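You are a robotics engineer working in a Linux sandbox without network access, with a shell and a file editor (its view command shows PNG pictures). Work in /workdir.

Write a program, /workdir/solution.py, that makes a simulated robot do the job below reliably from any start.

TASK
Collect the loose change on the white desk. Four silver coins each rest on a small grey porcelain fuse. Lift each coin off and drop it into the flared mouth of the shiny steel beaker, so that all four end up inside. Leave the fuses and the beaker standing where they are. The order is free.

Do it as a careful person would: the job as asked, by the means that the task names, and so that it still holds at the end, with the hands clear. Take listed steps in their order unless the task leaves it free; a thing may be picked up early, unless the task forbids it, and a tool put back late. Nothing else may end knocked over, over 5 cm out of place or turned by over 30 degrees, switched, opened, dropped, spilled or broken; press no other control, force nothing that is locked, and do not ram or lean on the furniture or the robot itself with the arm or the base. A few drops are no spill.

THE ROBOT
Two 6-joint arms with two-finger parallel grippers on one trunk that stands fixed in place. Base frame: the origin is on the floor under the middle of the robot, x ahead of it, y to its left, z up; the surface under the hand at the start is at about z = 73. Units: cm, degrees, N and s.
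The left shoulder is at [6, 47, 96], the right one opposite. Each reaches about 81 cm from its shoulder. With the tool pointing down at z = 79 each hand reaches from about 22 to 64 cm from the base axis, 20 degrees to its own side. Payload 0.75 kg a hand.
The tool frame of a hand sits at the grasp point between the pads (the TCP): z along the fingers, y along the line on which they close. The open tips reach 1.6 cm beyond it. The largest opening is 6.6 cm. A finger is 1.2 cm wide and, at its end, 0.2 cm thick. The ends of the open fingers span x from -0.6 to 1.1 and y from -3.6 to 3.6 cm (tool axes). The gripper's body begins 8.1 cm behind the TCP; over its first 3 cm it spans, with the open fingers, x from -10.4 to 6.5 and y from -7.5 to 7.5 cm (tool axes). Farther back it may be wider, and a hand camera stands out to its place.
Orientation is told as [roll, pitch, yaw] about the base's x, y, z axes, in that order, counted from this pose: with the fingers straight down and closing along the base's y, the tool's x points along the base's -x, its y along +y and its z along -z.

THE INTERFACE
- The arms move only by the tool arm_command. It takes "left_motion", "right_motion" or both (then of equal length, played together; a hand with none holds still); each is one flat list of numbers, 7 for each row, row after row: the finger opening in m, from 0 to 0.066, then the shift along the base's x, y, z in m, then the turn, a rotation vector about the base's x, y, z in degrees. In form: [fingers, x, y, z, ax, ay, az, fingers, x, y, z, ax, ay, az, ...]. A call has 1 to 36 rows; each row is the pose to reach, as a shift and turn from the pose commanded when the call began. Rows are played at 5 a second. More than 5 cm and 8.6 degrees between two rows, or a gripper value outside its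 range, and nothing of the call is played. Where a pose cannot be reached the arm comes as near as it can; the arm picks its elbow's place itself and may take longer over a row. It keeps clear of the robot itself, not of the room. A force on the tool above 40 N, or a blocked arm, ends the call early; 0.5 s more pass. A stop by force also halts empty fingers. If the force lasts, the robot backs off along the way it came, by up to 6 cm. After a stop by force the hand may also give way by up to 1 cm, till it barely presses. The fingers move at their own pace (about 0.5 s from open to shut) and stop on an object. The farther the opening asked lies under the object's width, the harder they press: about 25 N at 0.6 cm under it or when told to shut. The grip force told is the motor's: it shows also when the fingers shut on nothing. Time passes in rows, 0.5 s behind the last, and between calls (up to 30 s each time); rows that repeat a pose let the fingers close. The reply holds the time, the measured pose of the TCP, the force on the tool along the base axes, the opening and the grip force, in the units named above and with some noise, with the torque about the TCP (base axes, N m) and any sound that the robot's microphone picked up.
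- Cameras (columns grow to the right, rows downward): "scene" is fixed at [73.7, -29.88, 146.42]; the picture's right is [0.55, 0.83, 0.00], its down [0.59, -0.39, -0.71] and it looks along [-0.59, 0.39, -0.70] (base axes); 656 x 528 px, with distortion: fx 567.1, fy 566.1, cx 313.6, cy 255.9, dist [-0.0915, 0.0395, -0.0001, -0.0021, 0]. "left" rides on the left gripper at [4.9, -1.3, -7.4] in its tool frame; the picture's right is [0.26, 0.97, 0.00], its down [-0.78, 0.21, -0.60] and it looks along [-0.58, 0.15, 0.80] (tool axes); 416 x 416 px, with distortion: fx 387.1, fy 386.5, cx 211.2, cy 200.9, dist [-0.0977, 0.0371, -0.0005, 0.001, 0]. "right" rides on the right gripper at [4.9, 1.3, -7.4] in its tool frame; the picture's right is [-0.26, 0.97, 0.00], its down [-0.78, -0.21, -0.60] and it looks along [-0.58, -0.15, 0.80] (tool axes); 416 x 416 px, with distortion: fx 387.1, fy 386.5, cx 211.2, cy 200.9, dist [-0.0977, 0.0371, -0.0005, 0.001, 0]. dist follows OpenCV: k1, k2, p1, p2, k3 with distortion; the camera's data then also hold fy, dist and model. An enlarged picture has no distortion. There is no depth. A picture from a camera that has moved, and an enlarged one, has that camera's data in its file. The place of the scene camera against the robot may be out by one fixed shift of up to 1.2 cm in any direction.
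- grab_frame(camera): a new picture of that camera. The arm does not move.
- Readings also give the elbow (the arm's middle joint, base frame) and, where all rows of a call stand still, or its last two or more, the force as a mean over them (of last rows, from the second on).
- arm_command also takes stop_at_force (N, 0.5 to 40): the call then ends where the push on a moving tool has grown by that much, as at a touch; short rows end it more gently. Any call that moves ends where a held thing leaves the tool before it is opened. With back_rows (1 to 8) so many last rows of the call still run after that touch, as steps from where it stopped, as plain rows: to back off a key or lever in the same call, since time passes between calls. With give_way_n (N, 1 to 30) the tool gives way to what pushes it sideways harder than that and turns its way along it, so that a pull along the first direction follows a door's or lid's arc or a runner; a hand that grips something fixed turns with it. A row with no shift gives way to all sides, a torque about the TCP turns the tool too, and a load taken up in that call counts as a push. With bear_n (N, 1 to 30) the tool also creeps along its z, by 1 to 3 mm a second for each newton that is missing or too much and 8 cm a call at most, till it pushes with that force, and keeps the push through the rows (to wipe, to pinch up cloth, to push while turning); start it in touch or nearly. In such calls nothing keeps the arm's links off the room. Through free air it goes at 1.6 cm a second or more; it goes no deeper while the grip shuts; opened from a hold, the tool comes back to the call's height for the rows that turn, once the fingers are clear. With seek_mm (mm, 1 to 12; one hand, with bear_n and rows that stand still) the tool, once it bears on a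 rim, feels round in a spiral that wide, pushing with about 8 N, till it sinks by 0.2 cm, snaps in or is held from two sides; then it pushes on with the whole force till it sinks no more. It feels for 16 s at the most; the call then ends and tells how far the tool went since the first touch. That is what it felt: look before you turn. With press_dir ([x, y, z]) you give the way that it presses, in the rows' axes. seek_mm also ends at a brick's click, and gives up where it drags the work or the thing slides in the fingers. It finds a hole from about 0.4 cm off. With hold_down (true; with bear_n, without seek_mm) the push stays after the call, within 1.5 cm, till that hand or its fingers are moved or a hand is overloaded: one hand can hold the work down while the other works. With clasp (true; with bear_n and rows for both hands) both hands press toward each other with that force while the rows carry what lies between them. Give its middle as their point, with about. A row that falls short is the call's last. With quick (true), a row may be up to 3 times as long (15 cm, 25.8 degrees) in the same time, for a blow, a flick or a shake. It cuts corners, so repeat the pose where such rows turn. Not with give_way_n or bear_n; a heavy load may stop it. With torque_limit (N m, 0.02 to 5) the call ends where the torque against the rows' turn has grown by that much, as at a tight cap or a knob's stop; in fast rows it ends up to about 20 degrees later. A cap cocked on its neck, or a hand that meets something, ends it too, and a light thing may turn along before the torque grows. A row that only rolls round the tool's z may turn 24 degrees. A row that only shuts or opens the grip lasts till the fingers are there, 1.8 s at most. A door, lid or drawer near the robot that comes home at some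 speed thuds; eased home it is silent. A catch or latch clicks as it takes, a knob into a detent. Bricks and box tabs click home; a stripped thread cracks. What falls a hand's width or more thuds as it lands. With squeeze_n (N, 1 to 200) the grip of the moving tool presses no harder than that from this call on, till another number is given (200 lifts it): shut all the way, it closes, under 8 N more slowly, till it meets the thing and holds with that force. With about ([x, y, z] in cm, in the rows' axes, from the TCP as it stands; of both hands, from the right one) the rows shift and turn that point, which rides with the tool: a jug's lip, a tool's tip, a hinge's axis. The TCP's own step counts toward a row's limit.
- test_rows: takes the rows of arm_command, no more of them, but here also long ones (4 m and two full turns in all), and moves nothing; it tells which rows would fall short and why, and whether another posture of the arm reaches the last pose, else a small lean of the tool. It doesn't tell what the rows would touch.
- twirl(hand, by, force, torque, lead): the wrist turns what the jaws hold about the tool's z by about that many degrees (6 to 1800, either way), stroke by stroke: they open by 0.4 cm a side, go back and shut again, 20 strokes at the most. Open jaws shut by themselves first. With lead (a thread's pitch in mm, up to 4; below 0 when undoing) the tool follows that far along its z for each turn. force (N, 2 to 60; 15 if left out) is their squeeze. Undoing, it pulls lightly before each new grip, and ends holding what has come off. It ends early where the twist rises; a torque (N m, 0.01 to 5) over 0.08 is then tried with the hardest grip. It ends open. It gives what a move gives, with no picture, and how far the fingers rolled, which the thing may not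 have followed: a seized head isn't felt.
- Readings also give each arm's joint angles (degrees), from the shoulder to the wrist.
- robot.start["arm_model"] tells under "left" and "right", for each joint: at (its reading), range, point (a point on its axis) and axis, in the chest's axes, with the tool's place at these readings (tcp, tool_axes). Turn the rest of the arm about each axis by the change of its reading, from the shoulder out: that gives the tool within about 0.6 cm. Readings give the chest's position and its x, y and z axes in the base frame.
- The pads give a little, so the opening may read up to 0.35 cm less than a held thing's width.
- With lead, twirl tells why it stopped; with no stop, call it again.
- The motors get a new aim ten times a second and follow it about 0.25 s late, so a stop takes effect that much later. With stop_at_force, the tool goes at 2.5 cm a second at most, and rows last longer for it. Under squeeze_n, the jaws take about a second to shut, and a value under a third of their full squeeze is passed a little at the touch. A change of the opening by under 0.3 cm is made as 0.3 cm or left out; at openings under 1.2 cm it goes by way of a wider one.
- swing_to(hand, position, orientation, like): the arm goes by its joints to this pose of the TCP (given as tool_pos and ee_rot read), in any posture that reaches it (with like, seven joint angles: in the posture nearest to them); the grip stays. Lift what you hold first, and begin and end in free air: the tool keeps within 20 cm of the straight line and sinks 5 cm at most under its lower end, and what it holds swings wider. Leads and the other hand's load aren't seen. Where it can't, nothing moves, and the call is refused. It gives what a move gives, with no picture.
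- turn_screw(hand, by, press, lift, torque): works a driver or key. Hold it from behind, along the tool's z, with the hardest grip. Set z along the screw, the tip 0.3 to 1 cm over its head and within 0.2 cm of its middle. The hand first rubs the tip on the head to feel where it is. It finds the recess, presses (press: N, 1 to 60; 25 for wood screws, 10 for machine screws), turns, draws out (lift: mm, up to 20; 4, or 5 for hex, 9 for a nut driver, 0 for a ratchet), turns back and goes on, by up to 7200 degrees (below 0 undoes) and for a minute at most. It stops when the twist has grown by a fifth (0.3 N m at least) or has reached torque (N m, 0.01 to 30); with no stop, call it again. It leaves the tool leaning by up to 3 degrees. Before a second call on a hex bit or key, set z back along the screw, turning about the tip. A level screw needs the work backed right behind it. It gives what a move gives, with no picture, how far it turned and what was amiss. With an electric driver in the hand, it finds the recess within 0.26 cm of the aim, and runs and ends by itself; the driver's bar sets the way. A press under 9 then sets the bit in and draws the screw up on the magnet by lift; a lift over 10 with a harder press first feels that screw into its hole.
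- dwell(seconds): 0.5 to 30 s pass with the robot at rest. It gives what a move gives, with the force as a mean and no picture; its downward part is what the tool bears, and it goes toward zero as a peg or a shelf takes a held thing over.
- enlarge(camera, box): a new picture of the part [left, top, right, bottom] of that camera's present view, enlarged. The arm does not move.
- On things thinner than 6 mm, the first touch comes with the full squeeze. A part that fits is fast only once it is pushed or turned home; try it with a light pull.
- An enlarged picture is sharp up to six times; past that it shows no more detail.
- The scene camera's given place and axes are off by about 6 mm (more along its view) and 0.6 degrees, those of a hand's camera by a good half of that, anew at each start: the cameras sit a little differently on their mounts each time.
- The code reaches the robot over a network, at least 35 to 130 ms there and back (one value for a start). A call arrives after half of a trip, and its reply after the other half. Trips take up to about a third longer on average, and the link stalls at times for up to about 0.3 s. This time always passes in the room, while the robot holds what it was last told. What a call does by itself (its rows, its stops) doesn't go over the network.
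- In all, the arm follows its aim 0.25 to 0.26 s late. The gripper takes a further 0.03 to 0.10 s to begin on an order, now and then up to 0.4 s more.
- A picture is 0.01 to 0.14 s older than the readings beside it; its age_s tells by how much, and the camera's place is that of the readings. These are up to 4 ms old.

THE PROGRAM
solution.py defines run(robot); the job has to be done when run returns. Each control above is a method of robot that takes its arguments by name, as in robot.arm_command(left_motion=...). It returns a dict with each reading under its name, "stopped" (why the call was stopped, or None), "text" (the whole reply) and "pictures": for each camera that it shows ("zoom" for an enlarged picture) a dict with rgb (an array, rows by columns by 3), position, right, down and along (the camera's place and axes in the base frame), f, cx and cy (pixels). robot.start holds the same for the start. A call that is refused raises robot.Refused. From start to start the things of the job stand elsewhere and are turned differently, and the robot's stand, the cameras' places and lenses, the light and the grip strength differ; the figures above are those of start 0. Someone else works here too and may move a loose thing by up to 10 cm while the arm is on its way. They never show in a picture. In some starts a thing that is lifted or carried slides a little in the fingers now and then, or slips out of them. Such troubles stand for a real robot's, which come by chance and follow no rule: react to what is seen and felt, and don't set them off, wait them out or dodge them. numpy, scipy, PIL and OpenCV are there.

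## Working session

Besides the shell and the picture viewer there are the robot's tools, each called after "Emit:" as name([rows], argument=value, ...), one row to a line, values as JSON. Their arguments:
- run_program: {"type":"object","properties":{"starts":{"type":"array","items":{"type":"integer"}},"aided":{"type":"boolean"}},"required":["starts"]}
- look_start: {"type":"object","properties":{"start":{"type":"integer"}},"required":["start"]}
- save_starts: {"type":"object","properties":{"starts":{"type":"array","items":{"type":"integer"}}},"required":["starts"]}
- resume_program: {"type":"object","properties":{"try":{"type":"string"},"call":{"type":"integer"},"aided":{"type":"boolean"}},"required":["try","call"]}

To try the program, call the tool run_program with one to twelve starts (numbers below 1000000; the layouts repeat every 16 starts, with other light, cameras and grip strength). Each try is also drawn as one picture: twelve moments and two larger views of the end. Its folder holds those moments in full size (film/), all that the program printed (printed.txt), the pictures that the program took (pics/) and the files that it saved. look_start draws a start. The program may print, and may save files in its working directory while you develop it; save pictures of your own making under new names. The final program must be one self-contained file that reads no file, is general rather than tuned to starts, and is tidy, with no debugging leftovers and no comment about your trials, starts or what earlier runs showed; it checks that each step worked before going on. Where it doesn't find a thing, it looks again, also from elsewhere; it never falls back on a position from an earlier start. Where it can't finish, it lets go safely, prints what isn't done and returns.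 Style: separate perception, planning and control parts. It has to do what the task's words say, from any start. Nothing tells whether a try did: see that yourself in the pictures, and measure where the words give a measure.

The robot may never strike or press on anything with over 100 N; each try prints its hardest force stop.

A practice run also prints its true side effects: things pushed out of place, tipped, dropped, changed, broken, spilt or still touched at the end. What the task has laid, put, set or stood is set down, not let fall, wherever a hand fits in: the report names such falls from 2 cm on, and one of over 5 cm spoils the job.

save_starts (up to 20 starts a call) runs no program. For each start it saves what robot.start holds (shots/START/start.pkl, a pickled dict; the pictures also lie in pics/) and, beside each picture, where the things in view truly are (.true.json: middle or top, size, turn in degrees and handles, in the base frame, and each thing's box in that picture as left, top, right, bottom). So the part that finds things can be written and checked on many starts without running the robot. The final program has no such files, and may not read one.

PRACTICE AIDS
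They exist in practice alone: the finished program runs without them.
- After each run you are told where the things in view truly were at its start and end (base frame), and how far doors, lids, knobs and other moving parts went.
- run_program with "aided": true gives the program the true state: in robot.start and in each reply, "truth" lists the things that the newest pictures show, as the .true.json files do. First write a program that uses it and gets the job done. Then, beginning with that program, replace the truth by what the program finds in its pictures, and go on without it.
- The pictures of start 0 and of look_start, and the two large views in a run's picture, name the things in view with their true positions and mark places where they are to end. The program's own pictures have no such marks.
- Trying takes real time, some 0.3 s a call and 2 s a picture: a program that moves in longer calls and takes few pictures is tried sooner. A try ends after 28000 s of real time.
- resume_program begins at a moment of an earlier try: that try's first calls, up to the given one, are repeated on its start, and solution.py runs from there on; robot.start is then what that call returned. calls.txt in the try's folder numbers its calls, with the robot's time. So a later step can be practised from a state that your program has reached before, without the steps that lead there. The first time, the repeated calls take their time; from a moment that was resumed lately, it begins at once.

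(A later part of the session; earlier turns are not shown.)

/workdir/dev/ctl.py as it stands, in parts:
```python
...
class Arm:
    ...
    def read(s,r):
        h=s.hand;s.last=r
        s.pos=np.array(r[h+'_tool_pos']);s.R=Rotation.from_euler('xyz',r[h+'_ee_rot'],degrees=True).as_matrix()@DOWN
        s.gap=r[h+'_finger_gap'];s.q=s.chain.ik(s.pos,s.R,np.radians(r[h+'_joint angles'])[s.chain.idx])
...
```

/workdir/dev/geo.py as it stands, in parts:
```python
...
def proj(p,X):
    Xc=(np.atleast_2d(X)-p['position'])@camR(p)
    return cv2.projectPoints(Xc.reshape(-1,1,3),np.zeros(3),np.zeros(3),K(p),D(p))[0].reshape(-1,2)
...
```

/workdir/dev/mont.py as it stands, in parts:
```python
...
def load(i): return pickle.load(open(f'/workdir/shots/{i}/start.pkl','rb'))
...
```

View /workdir/dev/a.png

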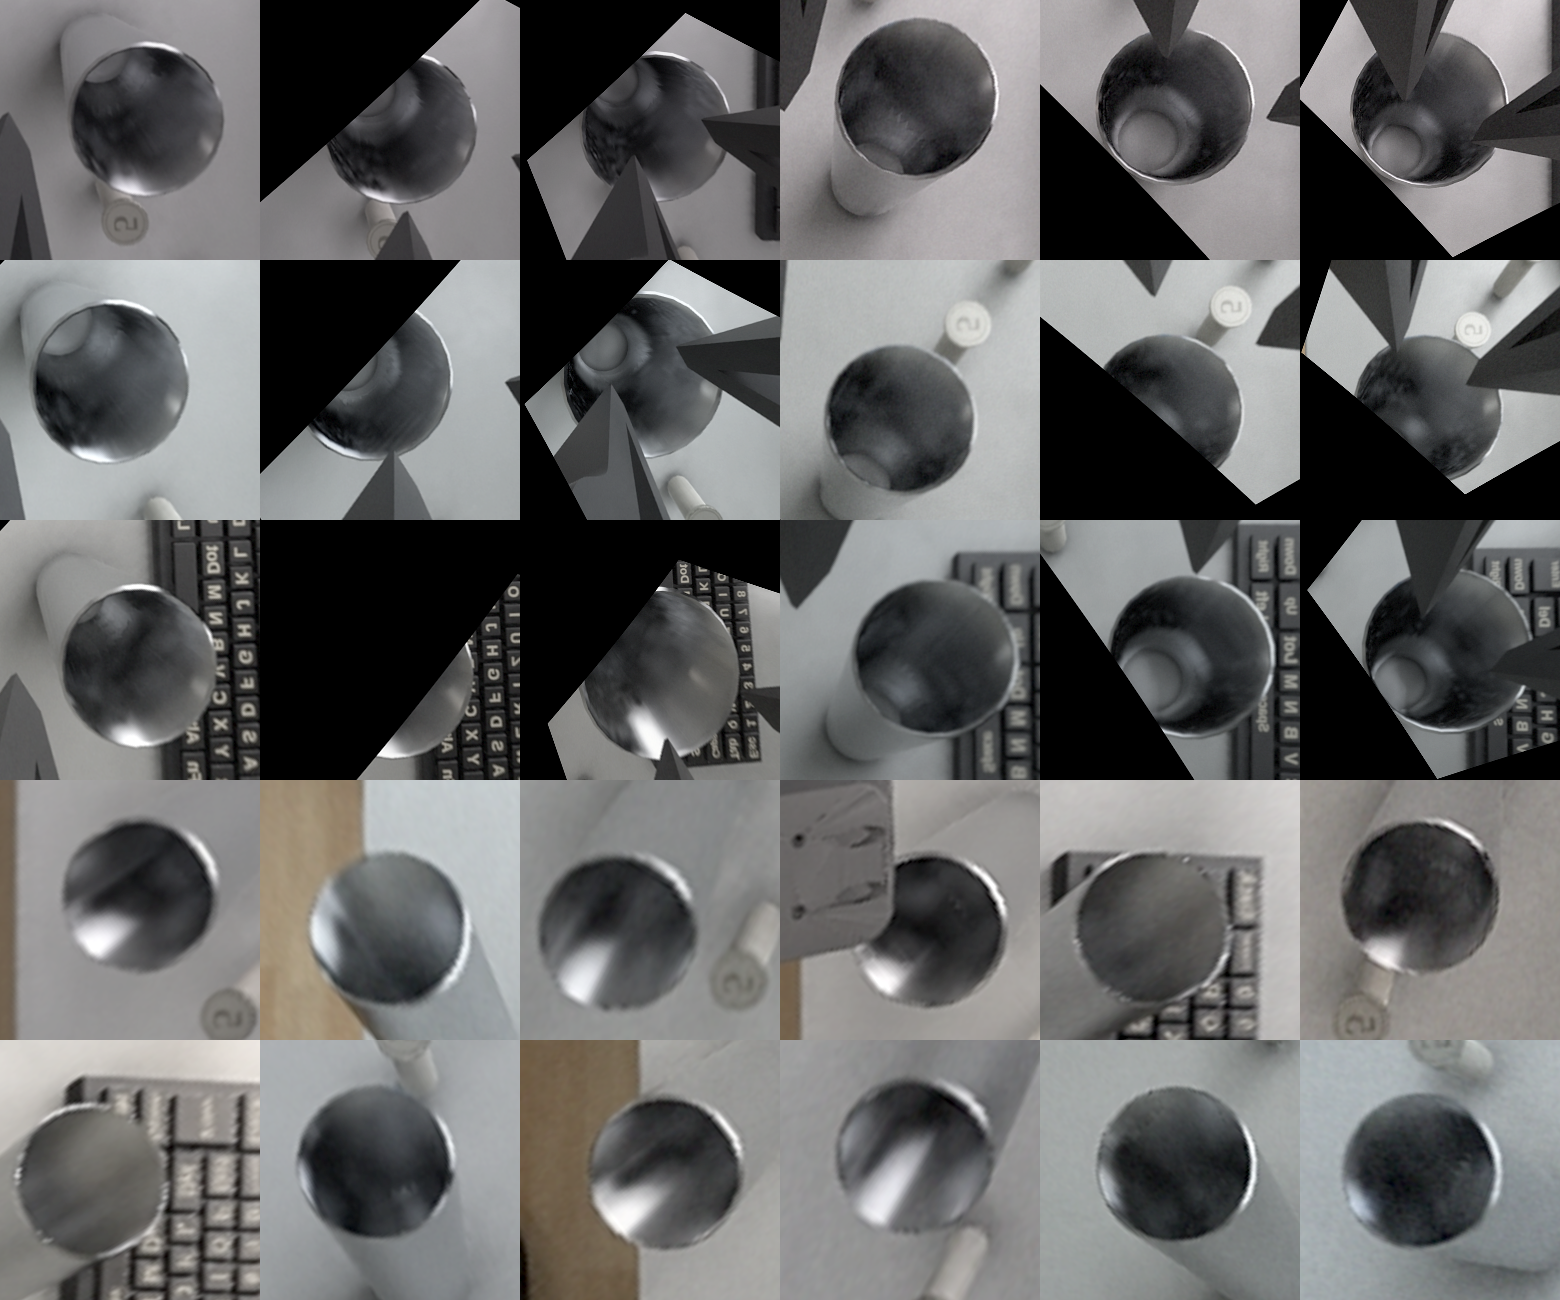

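```bash
cd /workdir; mkdir -p src; cat > src/0_head.py <<'E'
"""Lift four coins off their fuses and drop them into the steel beaker.

The scene camera gives first guesses. Each coin is then measured against the fingertips with
the hand's own camera, pinched by its edge, and let go just over the beaker's mouth.
Lengths are in cm and places in the base frame, unless said otherwise.
"""
from collections import namedtuple

import cv2
import numpy as np
from scipy.ndimage import gaussian_filter1d, maximum_filter
from scipy.optimize import least_squares
from scipy.spatial.transform import Rotation

# The things of the job.
COIN_COUNT = 4
COIN_WIDTH = 3.1
COIN_THICKNESS = 0.2
COIN_RING = 1.28            # radius of the ring engraved in a coin's face
FUSE_HEIGHT = 4.3
BEAKER_HEIGHT = 11.0
BEAKER_RADIUS = 3.85
DESK_Z = 73.0
WORK_AREA = np.array([[18.0, -45.0], [68.0, 45.0]])

# The hand, in its tool frame. A finger's y counts outward from its pad.
WIDE_OPEN = 6.6
TIP_Z = 1.6
TIP_NEAR = np.array([0.89, 0.0, TIP_Z])     # corners of a finger's end; near is the camera's side
TIP_FAR = np.array([-0.11, -0.01, TIP_Z])
TIP_OUTER = np.array([0.87, 0.19, TIP_Z])
FAR_EDGE = np.array([-0.358, 0.098, -1.0])  # how its edges run on from there
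OUTER_EDGE = np.array([0.205, 0.425, -1.0])
BODY = np.array([[-10.4, -7.5, -11.1], [6.5, 7.5, -8.1]])

UP = np.array([0.0, 0.0, 1.0])
POINTING_DOWN = np.diag([-1.0, 1.0, -1.0])


# ---------------------------------------------------------------------------------- geometry

def unit(vectors):
    return vectors / np.linalg.norm(vectors, axis=-1, keepdims=True)


def turn(vector):
    """The rotation matrix of a rotation vector in radians."""
    return Rotation.from_rotvec(vector).as_matrix()


def turn_between(first, second):
    """The rotation vector that takes one set of axes to another."""
    return Rotation.from_matrix(second @ first.T).as_rotvec()


def squared_up(axes):
    left, _, right = np.linalg.svd(np.asarray(axes, float))
    return left @ right


def degrees_between(first, second):
    return np.degrees(np.arccos(np.clip(unit(first) @ unit(second), -1, 1)))


def apart(first, second):
    """The distance between two places, seen from above."""
    return float(np.hypot(first[0] - second[0], first[1] - second[1]))


def at_height(place, z):
    return np.array([place[0], place[1], z])


def spokes(normal, count):
    """Evenly spread unit vectors at right angles to a normal."""
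    first = unit(np.cross([0.0, 1.0, 0.0], normal))
    angles = np.arange(count) * 2 * np.pi / count
    return np.outer(np.cos(angles), first) + np.outer(np.sin(angles), np.cross(normal, first))


def on_finger(points, side, gap):
    """Points of a finger (side -1 or 1) in the tool frame, at an opening."""
    return (points + [0.0, gap / 2, 0.0]) * [1.0, side, 1.0]


def finger_hull(side, gap, length):
    """The corners of a wedge that holds the last part of a finger."""
    ends = np.array([TIP_NEAR, TIP_FAR, TIP_OUTER])
    far, outer = TIP_FAR + length * FAR_EDGE, TIP_OUTER + length * OUTER_EDGE
    roots = np.array([far, outer, [far[0], outer[1], far[2]], [outer[0], far[1], far[2]]])
    return on_finger(np.vstack([ends, roots]), side, gap)


E
cat > src/1_perception.py <<'E'
# -------------------------------------------------------------------------------- perception

Coin = namedtuple("Coin", "place normal quality")   # place: the middle of its upper face
Mouth = namedtuple("Mouth", "place quality")
Mount = namedtuple("Mount", "place axes")           # a camera in its hand's tool frame


def camera_axes(picture):
    return squared_up(np.column_stack([picture["right"], picture["down"], picture["along"]]))


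def project(picture, points):
    """The pixels of points given in a camera's own frame."""
    flat = points[..., :2] / np.maximum(points[..., 2:], 0.05)
    k1, k2, p1, p2 = picture.get("dist", np.zeros(5))[:4]
    square = np.minimum((flat ** 2).sum(axis=-1, keepdims=True), 2.0)
    mixed = np.clip(flat[..., :1] * flat[..., 1:], -1, 1)
    bent = (flat * (1 + k1 * square + k2 * square ** 2) + 2 * mixed * [p1, p2]
            + (square + 2 * np.minimum(flat ** 2, 2.0)) * [p2, p1])
    return bent * [picture["f"], picture.get("fy", picture["f"])] + [picture["cx"], picture["cy"]]


def read_pixels(image, pixels, interpolation=cv2.INTER_CUBIC, border=cv2.BORDER_REPLICATE):
    pixels = np.clip(pixels, -9999, 9999).astype(np.float32)
    return cv2.remap(image, pixels, None, interpolation, borderMode=border)


class View:
    """A picture with its camera's pose, and which of its pixels show the desk's things."""

    def __init__(self, picture, place=None, axes=None):
        self.picture = picture
        self.place = np.asarray(picture["position"], float) if place is None else place
        self.axes = camera_axes(picture) if axes is None else axes
        self.shade = np.log(picture["rgb"].mean(axis=2) + 10).astype(np.float32)
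        self.clear = np.pad(np.ones(np.subtract(self.shade.shape, 4), np.uint8), 2)

    def pixels(self, points):
        return project(self.picture, (points - self.place) @ self.axes)

    def hide(self, corners):
        """Leave out what lies behind a convex body."""
        outline = cv2.convexHull(np.clip(self.pixels(corners), -9999, 9999).astype(np.int32))
        cv2.fillConvexPoly(self.clear, outline, 0)
        cv2.polylines(self.clear, [outline], True, 0, 7)

    def sample(self, points):
        """The log brightness at a grid of points, and whether each is seen."""
        pixels = self.pixels(points)
        seen = read_pixels(self.clear, pixels, cv2.INTER_NEAREST, cv2.BORDER_CONSTANT)
        return read_pixels(self.shade, pixels), seen > 0

    def plan(self, z, area, step):
        """The seen part of an area at height z as from above: points, brightness, seen."""
        coarse = level_grid(area, 1.0, z)
        inside = coarse[self.sample(coarse)[1]][:, :2]
        if len(inside) < 4:
            return None
        low, high = inside.min(axis=0) - 3, inside.max(axis=0) + 3
        points = level_grid([np.maximum(low, area[0]), np.minimum(high, area[1])], step, z)
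        return (points, *self.sample(points))


def level_grid(area, step, z):
    x, y = np.meshgrid(*(np.arange(low, high, step) for low, high in zip(*area)))
    return np.dstack([x, y, np.full_like(x, z)])


def square_around(place, reach):
    return np.array([np.asarray(place[:2]) - reach, np.asarray(place[:2]) + reach])


def circle_votes(lines, seen, radius, least_seen):
    """How well the lines of a plan follow a circle round each pixel.

    Lines are complex numbers with twice the angle of their normal, so clutter cancels out.
    """
    reach = int(radius) + 4
    y, x = np.mgrid[-reach:reach + 1, -reach:reach + 1]
    band = np.exp(-0.5 * (np.hypot(x, y) - radius) ** 2)
    band /= band.sum()
    pattern = band * np.exp(2j * np.arctan2(y, x))

    def correlate(image, kernel):
        return cv2.filter2D(image.astype(np.float32), -1, kernel.astype(np.float32),
                            borderType=cv2.BORDER_CONSTANT)

    votes = correlate(lines.real * seen, pattern.real) + correlate(lines.imag * seen, pattern.imag)
    return votes / np.maximum(correlate(seen, band), least_seen)


def best_peaks(votes, spacing, least, count):
    rows, columns = np.nonzero((votes == maximum_filter(votes, spacing)) & (votes > least))
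    order = np.argsort(-votes[rows, columns])[:count]
    return list(zip(rows[order], columns[order]))


def slope(image, dx, dy):
    return cv2.Sobel(image, cv2.CV_32F, dx, dy, ksize=3) / (8 if dx + dy == 1 else 4)


def radial_profiles(view, centre, normal, radii, count=64):
    """The brightness along spokes round a centre: spokes, profiles, and where they are seen."""
    ways = spokes(normal, 4 * count)
    shade, seen = view.sample(centre + ways[:, None] * radii[:, None])
    return ways[::4], gaussian_filter1d(shade, 1.5, axis=0, mode="wrap")[::4], seen[::4]


def groove_depths(profiles, step):
    """How much darker than both its sides each place of some radial profiles is."""
    smooth = gaussian_filter1d(profiles, 0.025 / step, axis=1, mode="nearest")
    side = int(round(0.09 / step))
    padded = np.pad(smooth, ((0, 0), (side, side)), mode="edge")
    depth = np.minimum(padded[:, 2 * side:], padded[:, :-2 * side]) - smooth
    bend = gaussian_filter1d(profiles, 0.04 / step, axis=1, order=2, mode="nearest")
    return np.where((bend == maximum_filter(bend, (1, side))) & (depth > 0.004), depth, 0.0)


def trace_ring(view, centre, smallest, largest):
    """Points on a thin dark oval round about a centre, picked by random sampling."""
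    step = 0.015
    radii = np.arange(0.8 * smallest - 0.1, 1.15 * largest + 0.1, step)
    ways, profiles, seen = radial_profiles(view, centre, UP, radii)
    depths = groove_depths(profiles, step) * seen
    deepest = np.argsort(-depths, axis=1)[:, :3]
    found = np.where(np.take_along_axis(depths, deepest, 1) > 0, radii[deepest], 99.0)
    x, y = ways[:, 0], ways[:, 1]
    terms = np.column_stack([np.ones(len(ways)), x, y, x * x - y * y, 2 * x * y])
    chance, tries, sector = np.random.default_rng(0), 1200, len(ways) // 6
    picks = chance.integers(len(ways), size=(tries, 1)) + sector * np.arange(5)
    picks = (picks + chance.integers(sector // 2, size=(tries, 5))) % len(ways)
    ranks = chance.choice(3, size=(tries, 5), p=[0.65, 0.25, 0.1])
    ovals = np.linalg.solve(terms[picks], found[picks, ranks][..., None])[..., 0]
    ovals = ovals[(ovals[:, 0] > smallest) & (ovals[:, 0] < largest)
                  & (np.hypot(ovals[:, 3], ovals[:, 4]) < 0.2)]
    if not len(ovals):
        return None
    misses = np.abs((ovals @ terms.T)[..., None] - found).min(axis=2)
    best = np.clip(1 - (misses / 0.05) ** 2, 0, 1).sum(axis=1).argmax()
    hits = misses[best] < 0.05
    if hits.sum() < 0.4 * len(ways):
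        return None
    return (centre + ways * (terms @ ovals[best])[:, None])[hits], ovals[best, 0]


def fit_ring(view, points, centre, normal, expected):
    """The centre and normal of a coin's ring that the camera sees through these points."""
    rays, across = points - view.place, spokes(normal, 4)[:2]

    def misses(guess):
        middle, facing = guess[:3] - view.place, unit(normal + guess[3:] @ across)
        met = rays * (middle @ facing / (rays @ facing))[:, None]
        return np.append(np.linalg.norm(met - middle, axis=1) - COIN_RING,
                         0.03 * (facing - expected))

    fit = least_squares(misses, np.append(centre, [0, 0]), loss="cauchy", f_scale=0.015)
    return fit.x[:3], unit(normal + fit.x[3:] @ across), np.abs(fit.fun[:-3])


def measure_coin(view, centre, smallest, largest):
    """The coin whose ring shows round a centre with a radius in the given range, or None."""
    traced = trace_ring(view, centre, smallest, largest)
    if traced is None:
        return None
    points, radius = traced
    centre = view.place + (centre - view.place) * COIN_RING / radius
    centre, normal, _ = fit_ring(view, points, centre, UP, UP)
    step = 0.005
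    radii = COIN_RING + np.arange(-0.25, 0.25, step)
    near = np.abs(radii - COIN_RING) < 0.08
    for _ in range(2):
        ways, profiles, seen = radial_profiles(view, centre, normal, radii)
        seen = seen[:, near].all(axis=1)
        depths = (groove_depths(profiles, step) * near)
        marked = seen & (depths.max(axis=1) > 0)
        if marked.sum() < 0.4 * len(ways):
            return None
        points = (centre + ways * radii[depths.argmax(axis=1)][:, None])[marked]
        centre, normal, misses = fit_ring(view, points, centre, normal, UP)
    return Coin(centre, normal, (misses < 0.03).sum() / max(seen.sum(), 0.7 * len(ways)))


def find_coins(view, area, lowest, highest):
    """The coins in an area whose faces lie between two heights, the clearest first."""
    step, z = 0.06, (lowest + highest) / 2
    plan = view.plan(z, area, step)
    if plan is None or view.place[2] < highest + 1:
        return []
    points, shade, seen = plan
    smooth = cv2.GaussianBlur(shade, (0, 0), 0.8)
    xx, yy, xy = slope(smooth, 2, 0), slope(smooth, 0, 2), slope(smooth, 1, 1)
    grooves = (xx - yy + 2j * xy) * (xx + yy > 0)
    grooves /= np.abs(grooves) + 0.008
    smallest, largest = (COIN_RING * (view.place[2] - z) / (view.place[2] - h) * slack
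                         for h, slack in ((lowest, 0.94), (highest, 1.06)))
    votes = np.max([circle_votes(grooves, seen, radius / step, 0.7)
                    for radius in np.arange(smallest, largest + step, step)], axis=0)
    coins = []
    for peak in best_peaks(votes, 15, 0.07, 8):
        coin = measure_coin(view, points[peak], smallest, largest)
        if coin and coin.quality > 0.7 and degrees_between(coin.normal, UP) < 35:
            coins.append(coin)
    return distinct(coins)


def distinct(coins):
    kept = []
    for coin in sorted(coins, key=lambda coin: -coin.quality):
        if all(apart(coin.place, other.place) > 2.0 for other in kept):
            kept.append(coin)
    return kept


def measure_mouth(view, centre, least_seen):
    """Fit the beaker's rim near a centre; the quality is the share of it with a round edge."""
    step, radius = 0.03, BEAKER_RADIUS
    for slack in (0.5, 0.35, 0.25):
        radii = radius + np.arange(-0.7, 0.7, step)
        ways, profiles, seen = radial_profiles(view, centre, UP, radii)
        near = np.abs(radii - radius) < slack
        seen = seen[:, np.abs(radii - radius) < slack + 0.1].all(axis=1)
        edges = np.abs(gaussian_filter1d(profiles, 2.5, axis=1, order=1, mode="nearest")) / step
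        edges *= (edges == maximum_filter(edges, (1, 5))) & near
        marked = seen & (edges.max(axis=1) > 0.25)
        if marked.sum() < 12:
            return None
        rim = (centre + ways * radii[edges.argmax(axis=1)][:, None])[marked, :2]
        fit = least_squares(
            lambda guess: np.append(np.linalg.norm(rim - guess[:2], axis=1) - guess[2],
                                    guess[2] - BEAKER_RADIUS),
            np.append(centre[:2], radius), loss="cauchy", f_scale=0.12)
        centre, radius = at_height(fit.x, centre[2]), fit.x[2]
    if abs(radius - BEAKER_RADIUS) > 0.55:
        return None
    share = (np.abs(fit.fun[:-1]) < 0.18).sum() / max(seen.sum(), least_seen * len(ways))
    return Mouth(centre, share)


def find_mouth(view, area, z, least_seen=0.7):
    """The beaker's mouth, with its middle in an area at height z, or None."""
    step = 0.1
    plan = view.plan(z, area + [[-5.0], [5.0]], step)
    if plan is None or view.place[2] < z + 2:
        return None
    points, shade, seen = plan
    smooth = cv2.GaussianBlur(shade, (0, 0), 1.2)
    edges = (slope(smooth, 1, 0) + 1j * slope(smooth, 0, 1)) ** 2
    edges /= np.abs(edges) + 0.015 ** 2
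    seen = cv2.erode(seen.astype(np.uint8), np.ones((5, 5), np.uint8))
    votes = np.max([circle_votes(edges, seen, (BEAKER_RADIUS + more) / step, least_seen)
                    for more in (-0.3, -0.15, 0.0, 0.15, 0.3)], axis=0)
    votes *= ((points[..., :2] >= area[0]) & (points[..., :2] <= area[1])).all(axis=2)
    mouths = []
    for peak in best_peaks(votes, 21, 0.3, 3):
        mouth = measure_mouth(view, points[peak], least_seen)
        if mouth:
            mouths.append(Mouth(mouth.place, mouth.quality * votes[peak]))
    best = max(mouths, key=lambda mouth: mouth.quality, default=None)
    return best if best and best.quality > MOUTH_QUALITY else None


MOUTH_QUALITY = 0.0


def finger_outline(picture, mount, gap):
    """Pixels on the outline of the fingers' ends, and the outward normals there."""
    edges = [(TIP_NEAR, TIP_FAR - TIP_NEAR, np.linspace(0.15, 0.85, 10), 1),
             (TIP_FAR, FAR_EDGE, np.linspace(0.25, 2.5, 10), 1),
             (TIP_OUTER, OUTER_EDGE, np.linspace(0.2, 2.0, 10), -1)]
    points, ahead = [], []
    for side in (-1, 1):
        for corner, way, lengths, sense in edges:
            points.append(on_finger(corner + np.outer(lengths, way), side, gap))
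            ahead.append(on_finger(corner + np.outer(lengths - 0.01 * sense * side, way), side, gap))
    pixels, further = (project(picture, (np.vstack(p) - mount.place) @ mount.axes)
                       for p in (points, ahead))
    return pixels, unit(further - pixels)[:, ::-1] * [1, -1]


def search_mount(shots, given):
    """Shift a camera's given mount until the dark fingers roughly match their outline."""
    shifts = np.mgrid[-48:49:2, -48:49:2].reshape(2, -1).T
    greys = [cv2.GaussianBlur(picture["rgb"].mean(axis=2).astype(np.float32), (0, 0), 1.5)
             for picture, _ in shots]
    best = (-np.inf, given)
    for forward in np.arange(-2.0, 2.01, 0.1):
        mount = Mount(given.place + forward * given.axes[:, 2], given.axes)
        contrast = 0
        for (picture, gap), grey in zip(shots, greys):
            pixels, normals = finger_outline(picture, mount, gap)
            outer, inner = (read_pixels(grey, pixels + away * normals + shifts[:, None],
                                        cv2.INTER_LINEAR) for away in (3, -3))
            contrast = contrast + np.clip(outer - inner, -25, 25).mean(axis=1)
        if contrast.max() > best[0]:
            depth = (TIP_NEAR - mount.place) @ mount.axes[:, 2]
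            aside = mount.axes[:, :2] @ shifts[contrast.argmax()] * depth / picture["f"]
            best = (contrast.max(), Mount(mount.place - aside, mount.axes))
    return best[1]


def fit_mount(shots, given):
    """Where a hand's camera truly sits, from (picture, opening) pairs of the empty hand.

    Returns None unless every edge of both fingertips was found.
    """
    def mounted(change):
        return Mount(change[:3], turn(change[3:]) @ given.axes)

    greys = [cv2.GaussianBlur(picture["rgb"].mean(axis=2).astype(np.float32), (0, 0), 0.7)
             for picture, _ in shots]
    change = np.append(search_mount(shots, given).place, np.zeros(3))
    for reach in (7, 4, 2.5):
        offsets, targets = np.arange(-reach, reach + 0.1, 0.125), []
        for (picture, gap), grey in zip(shots, greys):
            pixels, normals = finger_outline(picture, mounted(change), gap)
            across = read_pixels(grey, pixels[:, None] + normals[:, None] * offsets[:, None])
            rise = gaussian_filter1d(across, 5, axis=1, order=1, mode="nearest") / 0.125
            edge = pixels + normals * offsets[rise.argmax(axis=1)][:, None]
            targets.append((edge, normals, rise.max(axis=1) > 4))

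        def misses(change):
            outline = [((finger_outline(picture, mounted(change), gap)[0] - edge) * normals)
                       .sum(axis=1) * found
                       for (picture, gap), (edge, normals, found) in zip(shots, targets)]
            return np.concatenate(outline + [change[3:] / np.radians(0.5)])

        fit = least_squares(misses, change, loss="cauchy", f_scale=0.5, x_scale="jac")
        change = fit.x
    matched = np.array([found for _, _, found in targets]).ravel() & (np.abs(fit.fun[:-3]) < 0.8)
    per_edge = matched.reshape(len(shots), 6, -1).sum(axis=(0, 2))
    return mounted(change) if per_edge.min() >= 5 else None


def zoom_boxes(view, area, zoom=3.0):
    """Overlapping parts of a picture that together show an area of the desk."""
    grid = level_grid(area, 2.0, DESK_Z + FUSE_HEIGHT / 2)
    pixels = view.pixels(grid)[view.sample(grid)[1]]
    if not len(pixels):
        return []
    whole = np.array(view.shade.shape[::-1])
    size, overlap = whole / zoom, 0.055 * whole[0]
    low = np.clip(pixels.min(axis=0) - overlap / 2, 0, whole - size)
    high = np.clip(pixels.max(axis=0) + overlap / 2 - size, low, whole - size)
    counts = np.ceil((high - low) / (size - overlap)).astype(int) + 1
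    corners = [np.array([x, y]) for y in np.linspace(low[1], high[1], counts[1])
               for x in np.linspace(low[0], high[0], counts[0])]
    return [[int(v) for v in (*corner, *(corner + size))] for corner in corners
            if (np.abs(pixels - corner - size / 2) < (size - overlap) / 2).all(axis=1).any()]


E
cat > dev/tperc.py <<'E'
import sys,pickle,json,time; sys.path.insert(0,'/workdir/dev')
exec(open('/workdir/src/0_head.py').read()+open('/workdir/src/1_perception.py').read())
from geo import toolR
np.set_printoptions(precision=2,suppress=True,linewidth=200)
def handview(e,m,E=np.eye(3)):
    R=e['R']@E;v=View(e['pic'],e['pos']+R@m.place,R@m.axes)
    for s in(-1,1):v.hide(e['pos']+finger_hull(s,e['gap'],6.5)@R.T)
    return v
if __name__=='__main__':
  M=pickle.load(open('/workdir/dev/mounts.pkl','rb'))
  for st in(0,1,7):
    log=pickle.load(open(f'/workdir/runs/004_start{st}/log.pkl','rb'))
    for h in('right','left'):
        es=[e for e in log if 'pic' in e and e['hand']==h];e=es[0]
        given=Mount(e['R'].T@(e['pic']['position']-e['pos']),e['R'].T@camera_axes(e['pic']))
        t=time.time();m=fit_mount([(e['pic'],e['gap']) for e in es[:3]],given);tip=np.array([.3,0,1.])
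        print(st,h,'mount',(tip-m.place)@m.axes-(tip-M[st,h][0])@M[st,h][1],f'{time.time()-t:.1f}s')
        for e in es:
            v=handview(e,m)
            if e['tag']=='coin' and '-c' in sys.argv:
                t=time.time();cs=find_coins(v,square_around(e['target'],14),72.5,78.5)
                print('  ',e['h'],f'{time.time()-t:.1f}s',*[f'{c.place-e["target"]-[0,0,.1]} {np.degrees(c.normal[:2])} {c.quality:.2f}' for c in cs])
            if '-b' in sys.argv and e.get('h',0)>5:
                B=es[-1]['target'];b=find_mouth(v,WORK_AREA,84.,.4 if e['tag']=='beaker' else .7)
                if b:print('  ',e['tag'],e['h'],b.place[:2]-B[:2],round(b.quality,2))
  if '-b' in sys.argv:
    for st in range(16):
        s=pickle.load(open(f'/workdir/shots/{st}/start.pkl','rb'));t=json.load(open(f'/workdir/shots/{st}/pics/000_scene.true.json'))['things']
        B=np.array([o['centre'] for o in t if 'beaker' in o['name']][0]);v=View(s['pictures']['scene']);b=find_mouth(v,WORK_AREA,84.)
        v.hide(at_height(B,84)+6*spokes(UP,12));b2=find_mouth(v,WORK_AREA,84.)
        print(st,b and (b.place[:2]-B[:2],round(b.quality,2)),b2 and (b2.place,round(b2.quality,2)))
E
python3 dev/tperc.py -c
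```

```text
0 right mount [-0.    0.01 -0.01] 0.5s
   22 0.3s [ 0.44 -0.46  0.17] [0.34 3.05] 1.00
   12 0.4s [ 0.24 -0.2  -0.03] [-0.97  1.41] 1.00
   7 0.3s [ 0.12 -0.06 -0.03] [-0.76  1.2 ] 1.00
   3.5 0.4s [ 0.02 -0.02 -0.02] [-0.89  1.13] 1.00
   22 0.3s [ 0.55 -0.33  0.08] [-0.23  2.29] 1.00 [ 6.31 -8.43  0.39] [-1.41  0.86] 0.89
   12 0.3s [ 0.28 -0.09 -0.02] [-1.12  0.89] 1.00
   7 0.4s [ 0.13 -0.01 -0.02] [-1.18  0.75] 1.00
   3.5 0.4s [ 0.03  0.04 -0.04] [-1.15  0.96] 1.00
0 left mount [ 0.    0.01 -0.01] 0.3s
   22 0.3s [ 1.09 -0.39 -0.01] [-3.77  0.28] 1.00
   12 0.3s [ 0.49 -0.43  0.02] [-3.08  0.02] 1.00
   7 0.3s [ 0.19 -0.5  -0.01] [-2.99  0.11] 0.98
   3.5 0.4s [-0.04 -0.52 -0.01] [-3.03  0.15] 0.98
   22 0.3s [ 0.96 -0.8  -0.03] [-4.03  1.42] 1.00 [7.27 6.91 0.36] [-2.72  0.17] 1.00
   12 0.4s [ 0.34 -0.75 -0.03] [-3.27  0.53] 1.00 [6.76 6.9  0.22] [-2.96  0.31] 0.98
   7 0.4s [ 0.04 -0.75 -0.02] [-3.06  0.91] 1.00
   3.5 0.5s [-0.14 -0.67 -0.02] [-2.96  0.75] 1.00
1 right mount [-0.    0.01 -0.02] 0.4s
   22 0.3s
   12 0.3s [-0.56  0.36  0.13] [ 2.19 -2.44] 1.00
   7 0.4s [-0.36  0.01  0.09] [ 1.68 -2.39] 1.00
   3.5 0.4s [-0.23 -0.15  0.14] [ 1.77 -2.4 ] 1.00
   22 0.3s
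   12 0.3s [-0.7   0.18  0.09] [ 3.3 -1. ] 0.89 [ 4.88 -8.04 -0.35] [ 2.74 -1.44] 0.83
   7 0.4s [-0.39 -0.13  0.09] [ 2.18 -1.76] 1.00
   3.5 0.4s [-0.23 -0.31  0.09] [ 2.26 -1.78] 1.00
1 left mount [ 0.    0.01 -0.02] 0.4s
   22 0.2s
   12 0.3s [-0.33  0.97  0.07] [ 3.   -2.13] 1.00
   7 0.3s [-0.11  0.78 -0.04] [ 1.72 -1.52] 1.00
   3.5 0.4s [0.05 0.68 0.02] [ 2.02 -1.61] 0.98
   22 0.2s
   12 0.3s [-0.09  1.21  0.08] [ 2.51 -2.06] 1.00
   7 0.4s [0.08 1.   0.02] [ 1.51 -2.15] 1.00
   3.5 0.4s [0.18 0.85 0.05] [ 2.09 -1.87] 0.97
7 right mount [-0.    0.01 -0.02] 0.3s
   22 0.2s [-0.3  0.9  0.2] [-1.66 -1.57] 1.00 [-5.78  9.26  0.54] [ 0.32 -1.65] 1.00
   12 0.3s [-0.26  0.61  0.26] [ 0.6  -1.64] 1.00
   7 0.3s [-0.21  0.49  0.22] [ 0.2  -1.77] 1.00
   3.5 0.4s [-0.19  0.39  0.22] [ 0.17 -1.75] 1.00
   22 0.3s [-0.54  0.9   0.39] [ 1.11 -0.91] 1.00
   12 0.3s [-0.43  0.67  0.28] [ 0.51 -1.93] 1.00 [ 5.01 -7.71 -0.06] [ 0.36 -1.75] 1.00
   7 0.3s [-0.34  0.53  0.28] [ 0.47 -1.83] 1.00
   3.5 0.4s [-0.31  0.44  0.29] [ 0.5  -1.82] 1.00
7 left mount [-0.  0. -0.] 0.3s
   22 0.3s [0.43 1.54 0.15] [-0.85 -1.63] 0.80
   12 0.3s [ 0.23  0.77 -0.01] [-0.39 -3.93] 0.97
   7 0.4s [ 0.15  0.37 -0.02] [-1.   -2.52] 1.00
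   3.5 0.4s [ 0.04  0.13 -0.09] [-0.53 -2.61] 0.97
   22 0.3s [0.86 1.42 0.13] [-6.86 -2.93] 0.87 [6.83 9.23 0.93] [ 0.28 -2.01] 0.83
   12 0.3s [ 0.52  0.72 -0.01] [-1.58 -1.68] 1.00
   7 0.4s [ 0.28  0.33 -0.04] [-1.44 -2.62] 0.97
   3.5 0.4s [ 0.15  0.13 -0.04] [-1.03 -2.41] 0.92
```

```bash
cd /workdir; python3 dev/tperc.py -b | sed 's/np.float[0-9]*//g; s/array//g'
```

```text
0 right mount [-0.    0.01 -0.01] 0.4s
   coin 22 [30.23 -4.99] 0.31
   coin 12 [25.08 -9.31] 0.36
   coin 7 [  9.23 -16.28] 0.25
   coin 22 [28.86 -2.71] 0.29
   coin 12 [22.86 -5.54] 0.27
   beaker 98 [ 0.62 -0.17] 0.78
   beaker 94 [0.26 0.06] 0.82
   beaker 88 [0.1  0.16] 0.9
0 left mount [ 0.    0.01 -0.01] 0.3s
   coin 22 [32.88 16.83] 0.41
   coin 12 [26.42  9.45] 0.42
   coin 7 [ 9.54 14.74] 0.34
   coin 22 [ 0.2  -0.77] 0.86
   coin 12 [10.75 -0.5 ] 0.28
   coin 7 [7.59 3.18] 0.27
   beaker 98 [ 0.29 -1.31] 0.9
   beaker 94 [ 0.15 -0.98] 0.92
   beaker 88 [-0.19 -0.91] 0.8
1 right mount [-0.    0.01 -0.02] 0.4s
   coin 22 [35.45  0.24] 0.32
   coin 12 [31.22 -5.73] 0.4
   coin 7 [ 15.18 -12.35] 0.24
   coin 22 [32.13  1.65] 0.33
   coin 12 [28.22 -3.01] 0.43
   coin 7 [14.41 -7.33] 0.22
   beaker 98 [-0.87  0.07] 0.82
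   beaker 94 [-0.54  0.07] 0.93
   beaker 88 [-0.28 -0.22] 0.95
1 left mount [ 0.    0.01 -0.02] 0.4s
   coin 22 [19.82 19.31] 0.38
   coin 12 [31.05 16.65] 0.33
   coin 7 [17.73 15.18] 0.21
   coin 22 [18.11 17.  ] 0.41
   coin 12 [26.43  7.13] 0.23
   coin 7 [14.91 10.16] 0.26
   beaker 98 [0.04 1.64] 0.8
   beaker 94 [0.17 1.37] 0.95
   beaker 88 [0.24 1.26] 0.91
7 right mount [-0.    0.01 -0.02] 0.3s
   coin 22 [22.96 -2.56] 0.33
   coin 12 [ 17.78 -15.87] 0.23
   coin 7 [  1.68 -14.67] 0.28
   coin 22 [0.75 0.71] 0.68
   coin 12 [1.11 0.68] 0.69
   coin 7 [-0.67 -9.78] 0.15
   beaker 98 [0.31 0.71] 0.71
   beaker 94 [16.64  0.21] 0.45
   beaker 88 [0.12 0.92] 0.64
7 left mount [-0.  0. -0.] 0.4s
   coin 22 [ 5.72 17.34] 0.32
   coin 12 [14.38  7.87] 0.37
   coin 7 [-0.6  17.06] 0.27
   coin 22 [0.36 1.27] 0.73
   coin 12 [-0.35  0.71] 0.69
   coin 7 [-0.7   7.55] 0.2
   beaker 98 [0.58 0.8 ] 0.72
   beaker 94 [0.56 0.45] 0.75
   beaker 88 [0.29 0.13] 0.76
0 (([ 0.35, -0.68]), (0.88)) (([56.02, 42.94, 84.  ]), (0.43))
1 (([-0.12,  0.87]), (0.78)) (([57.54, 19.21, 84.  ]), (0.39))
2 (([-1.73,  1.2 ]), (0.82)) (([ 53.92, -28.39,  84.  ]), (0.26))
3 (([0.65, 0.32]), (0.78)) (([60.81, 41.88, 84.  ]), (0.43))
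4 (([-0.57, -0.52]), (0.72)) (([ 59.8 , -18.34,  84.  ]), (0.33))
5 (([0.88, 1.08]), (0.57)) (([54.97, 45.13, 84.  ]), (0.46))
6 (([-0.56,  0.01]), (0.88)) (([59.5 , -2.82, 84.  ]), (0.38))
7 (([-0.86,  0.83]), (0.65)) (([36.47, -6.65, 84.  ]), (0.38))
8 (([-0.49, -0.58]), (0.8)) (([ 59.02, -30.43,  84.  ]), (0.36))
9 (([ 0.19, -0.52]), (0.87)) (([64.93, -4.47, 84.  ]), (0.36))
10 (([0.32, 0.53]), (0.83)) (([56.91, 12.97, 84.  ]), (0.38))
11 (([-1.81,  0.5 ]), (0.58)) (([34.14, -6.24, 84.  ]), (0.35))
12 (([-0.82, -0.4 ]), (0.79)) (([58.65, 24.81, 84.  ]), (0.37))
13 (([0.67, 0.2 ]), (0.75)) (([61.  , 43.58, 84.  ]), (0.43))
14 (([ 0.01, -0.62]), (0.7)) (([28.61, -7.35, 84.  ]), (0.37))
15 (([ 0.19, -0.33]), (0.89)) (([61.81, -4.78, 84.  ]), (0.33))
```

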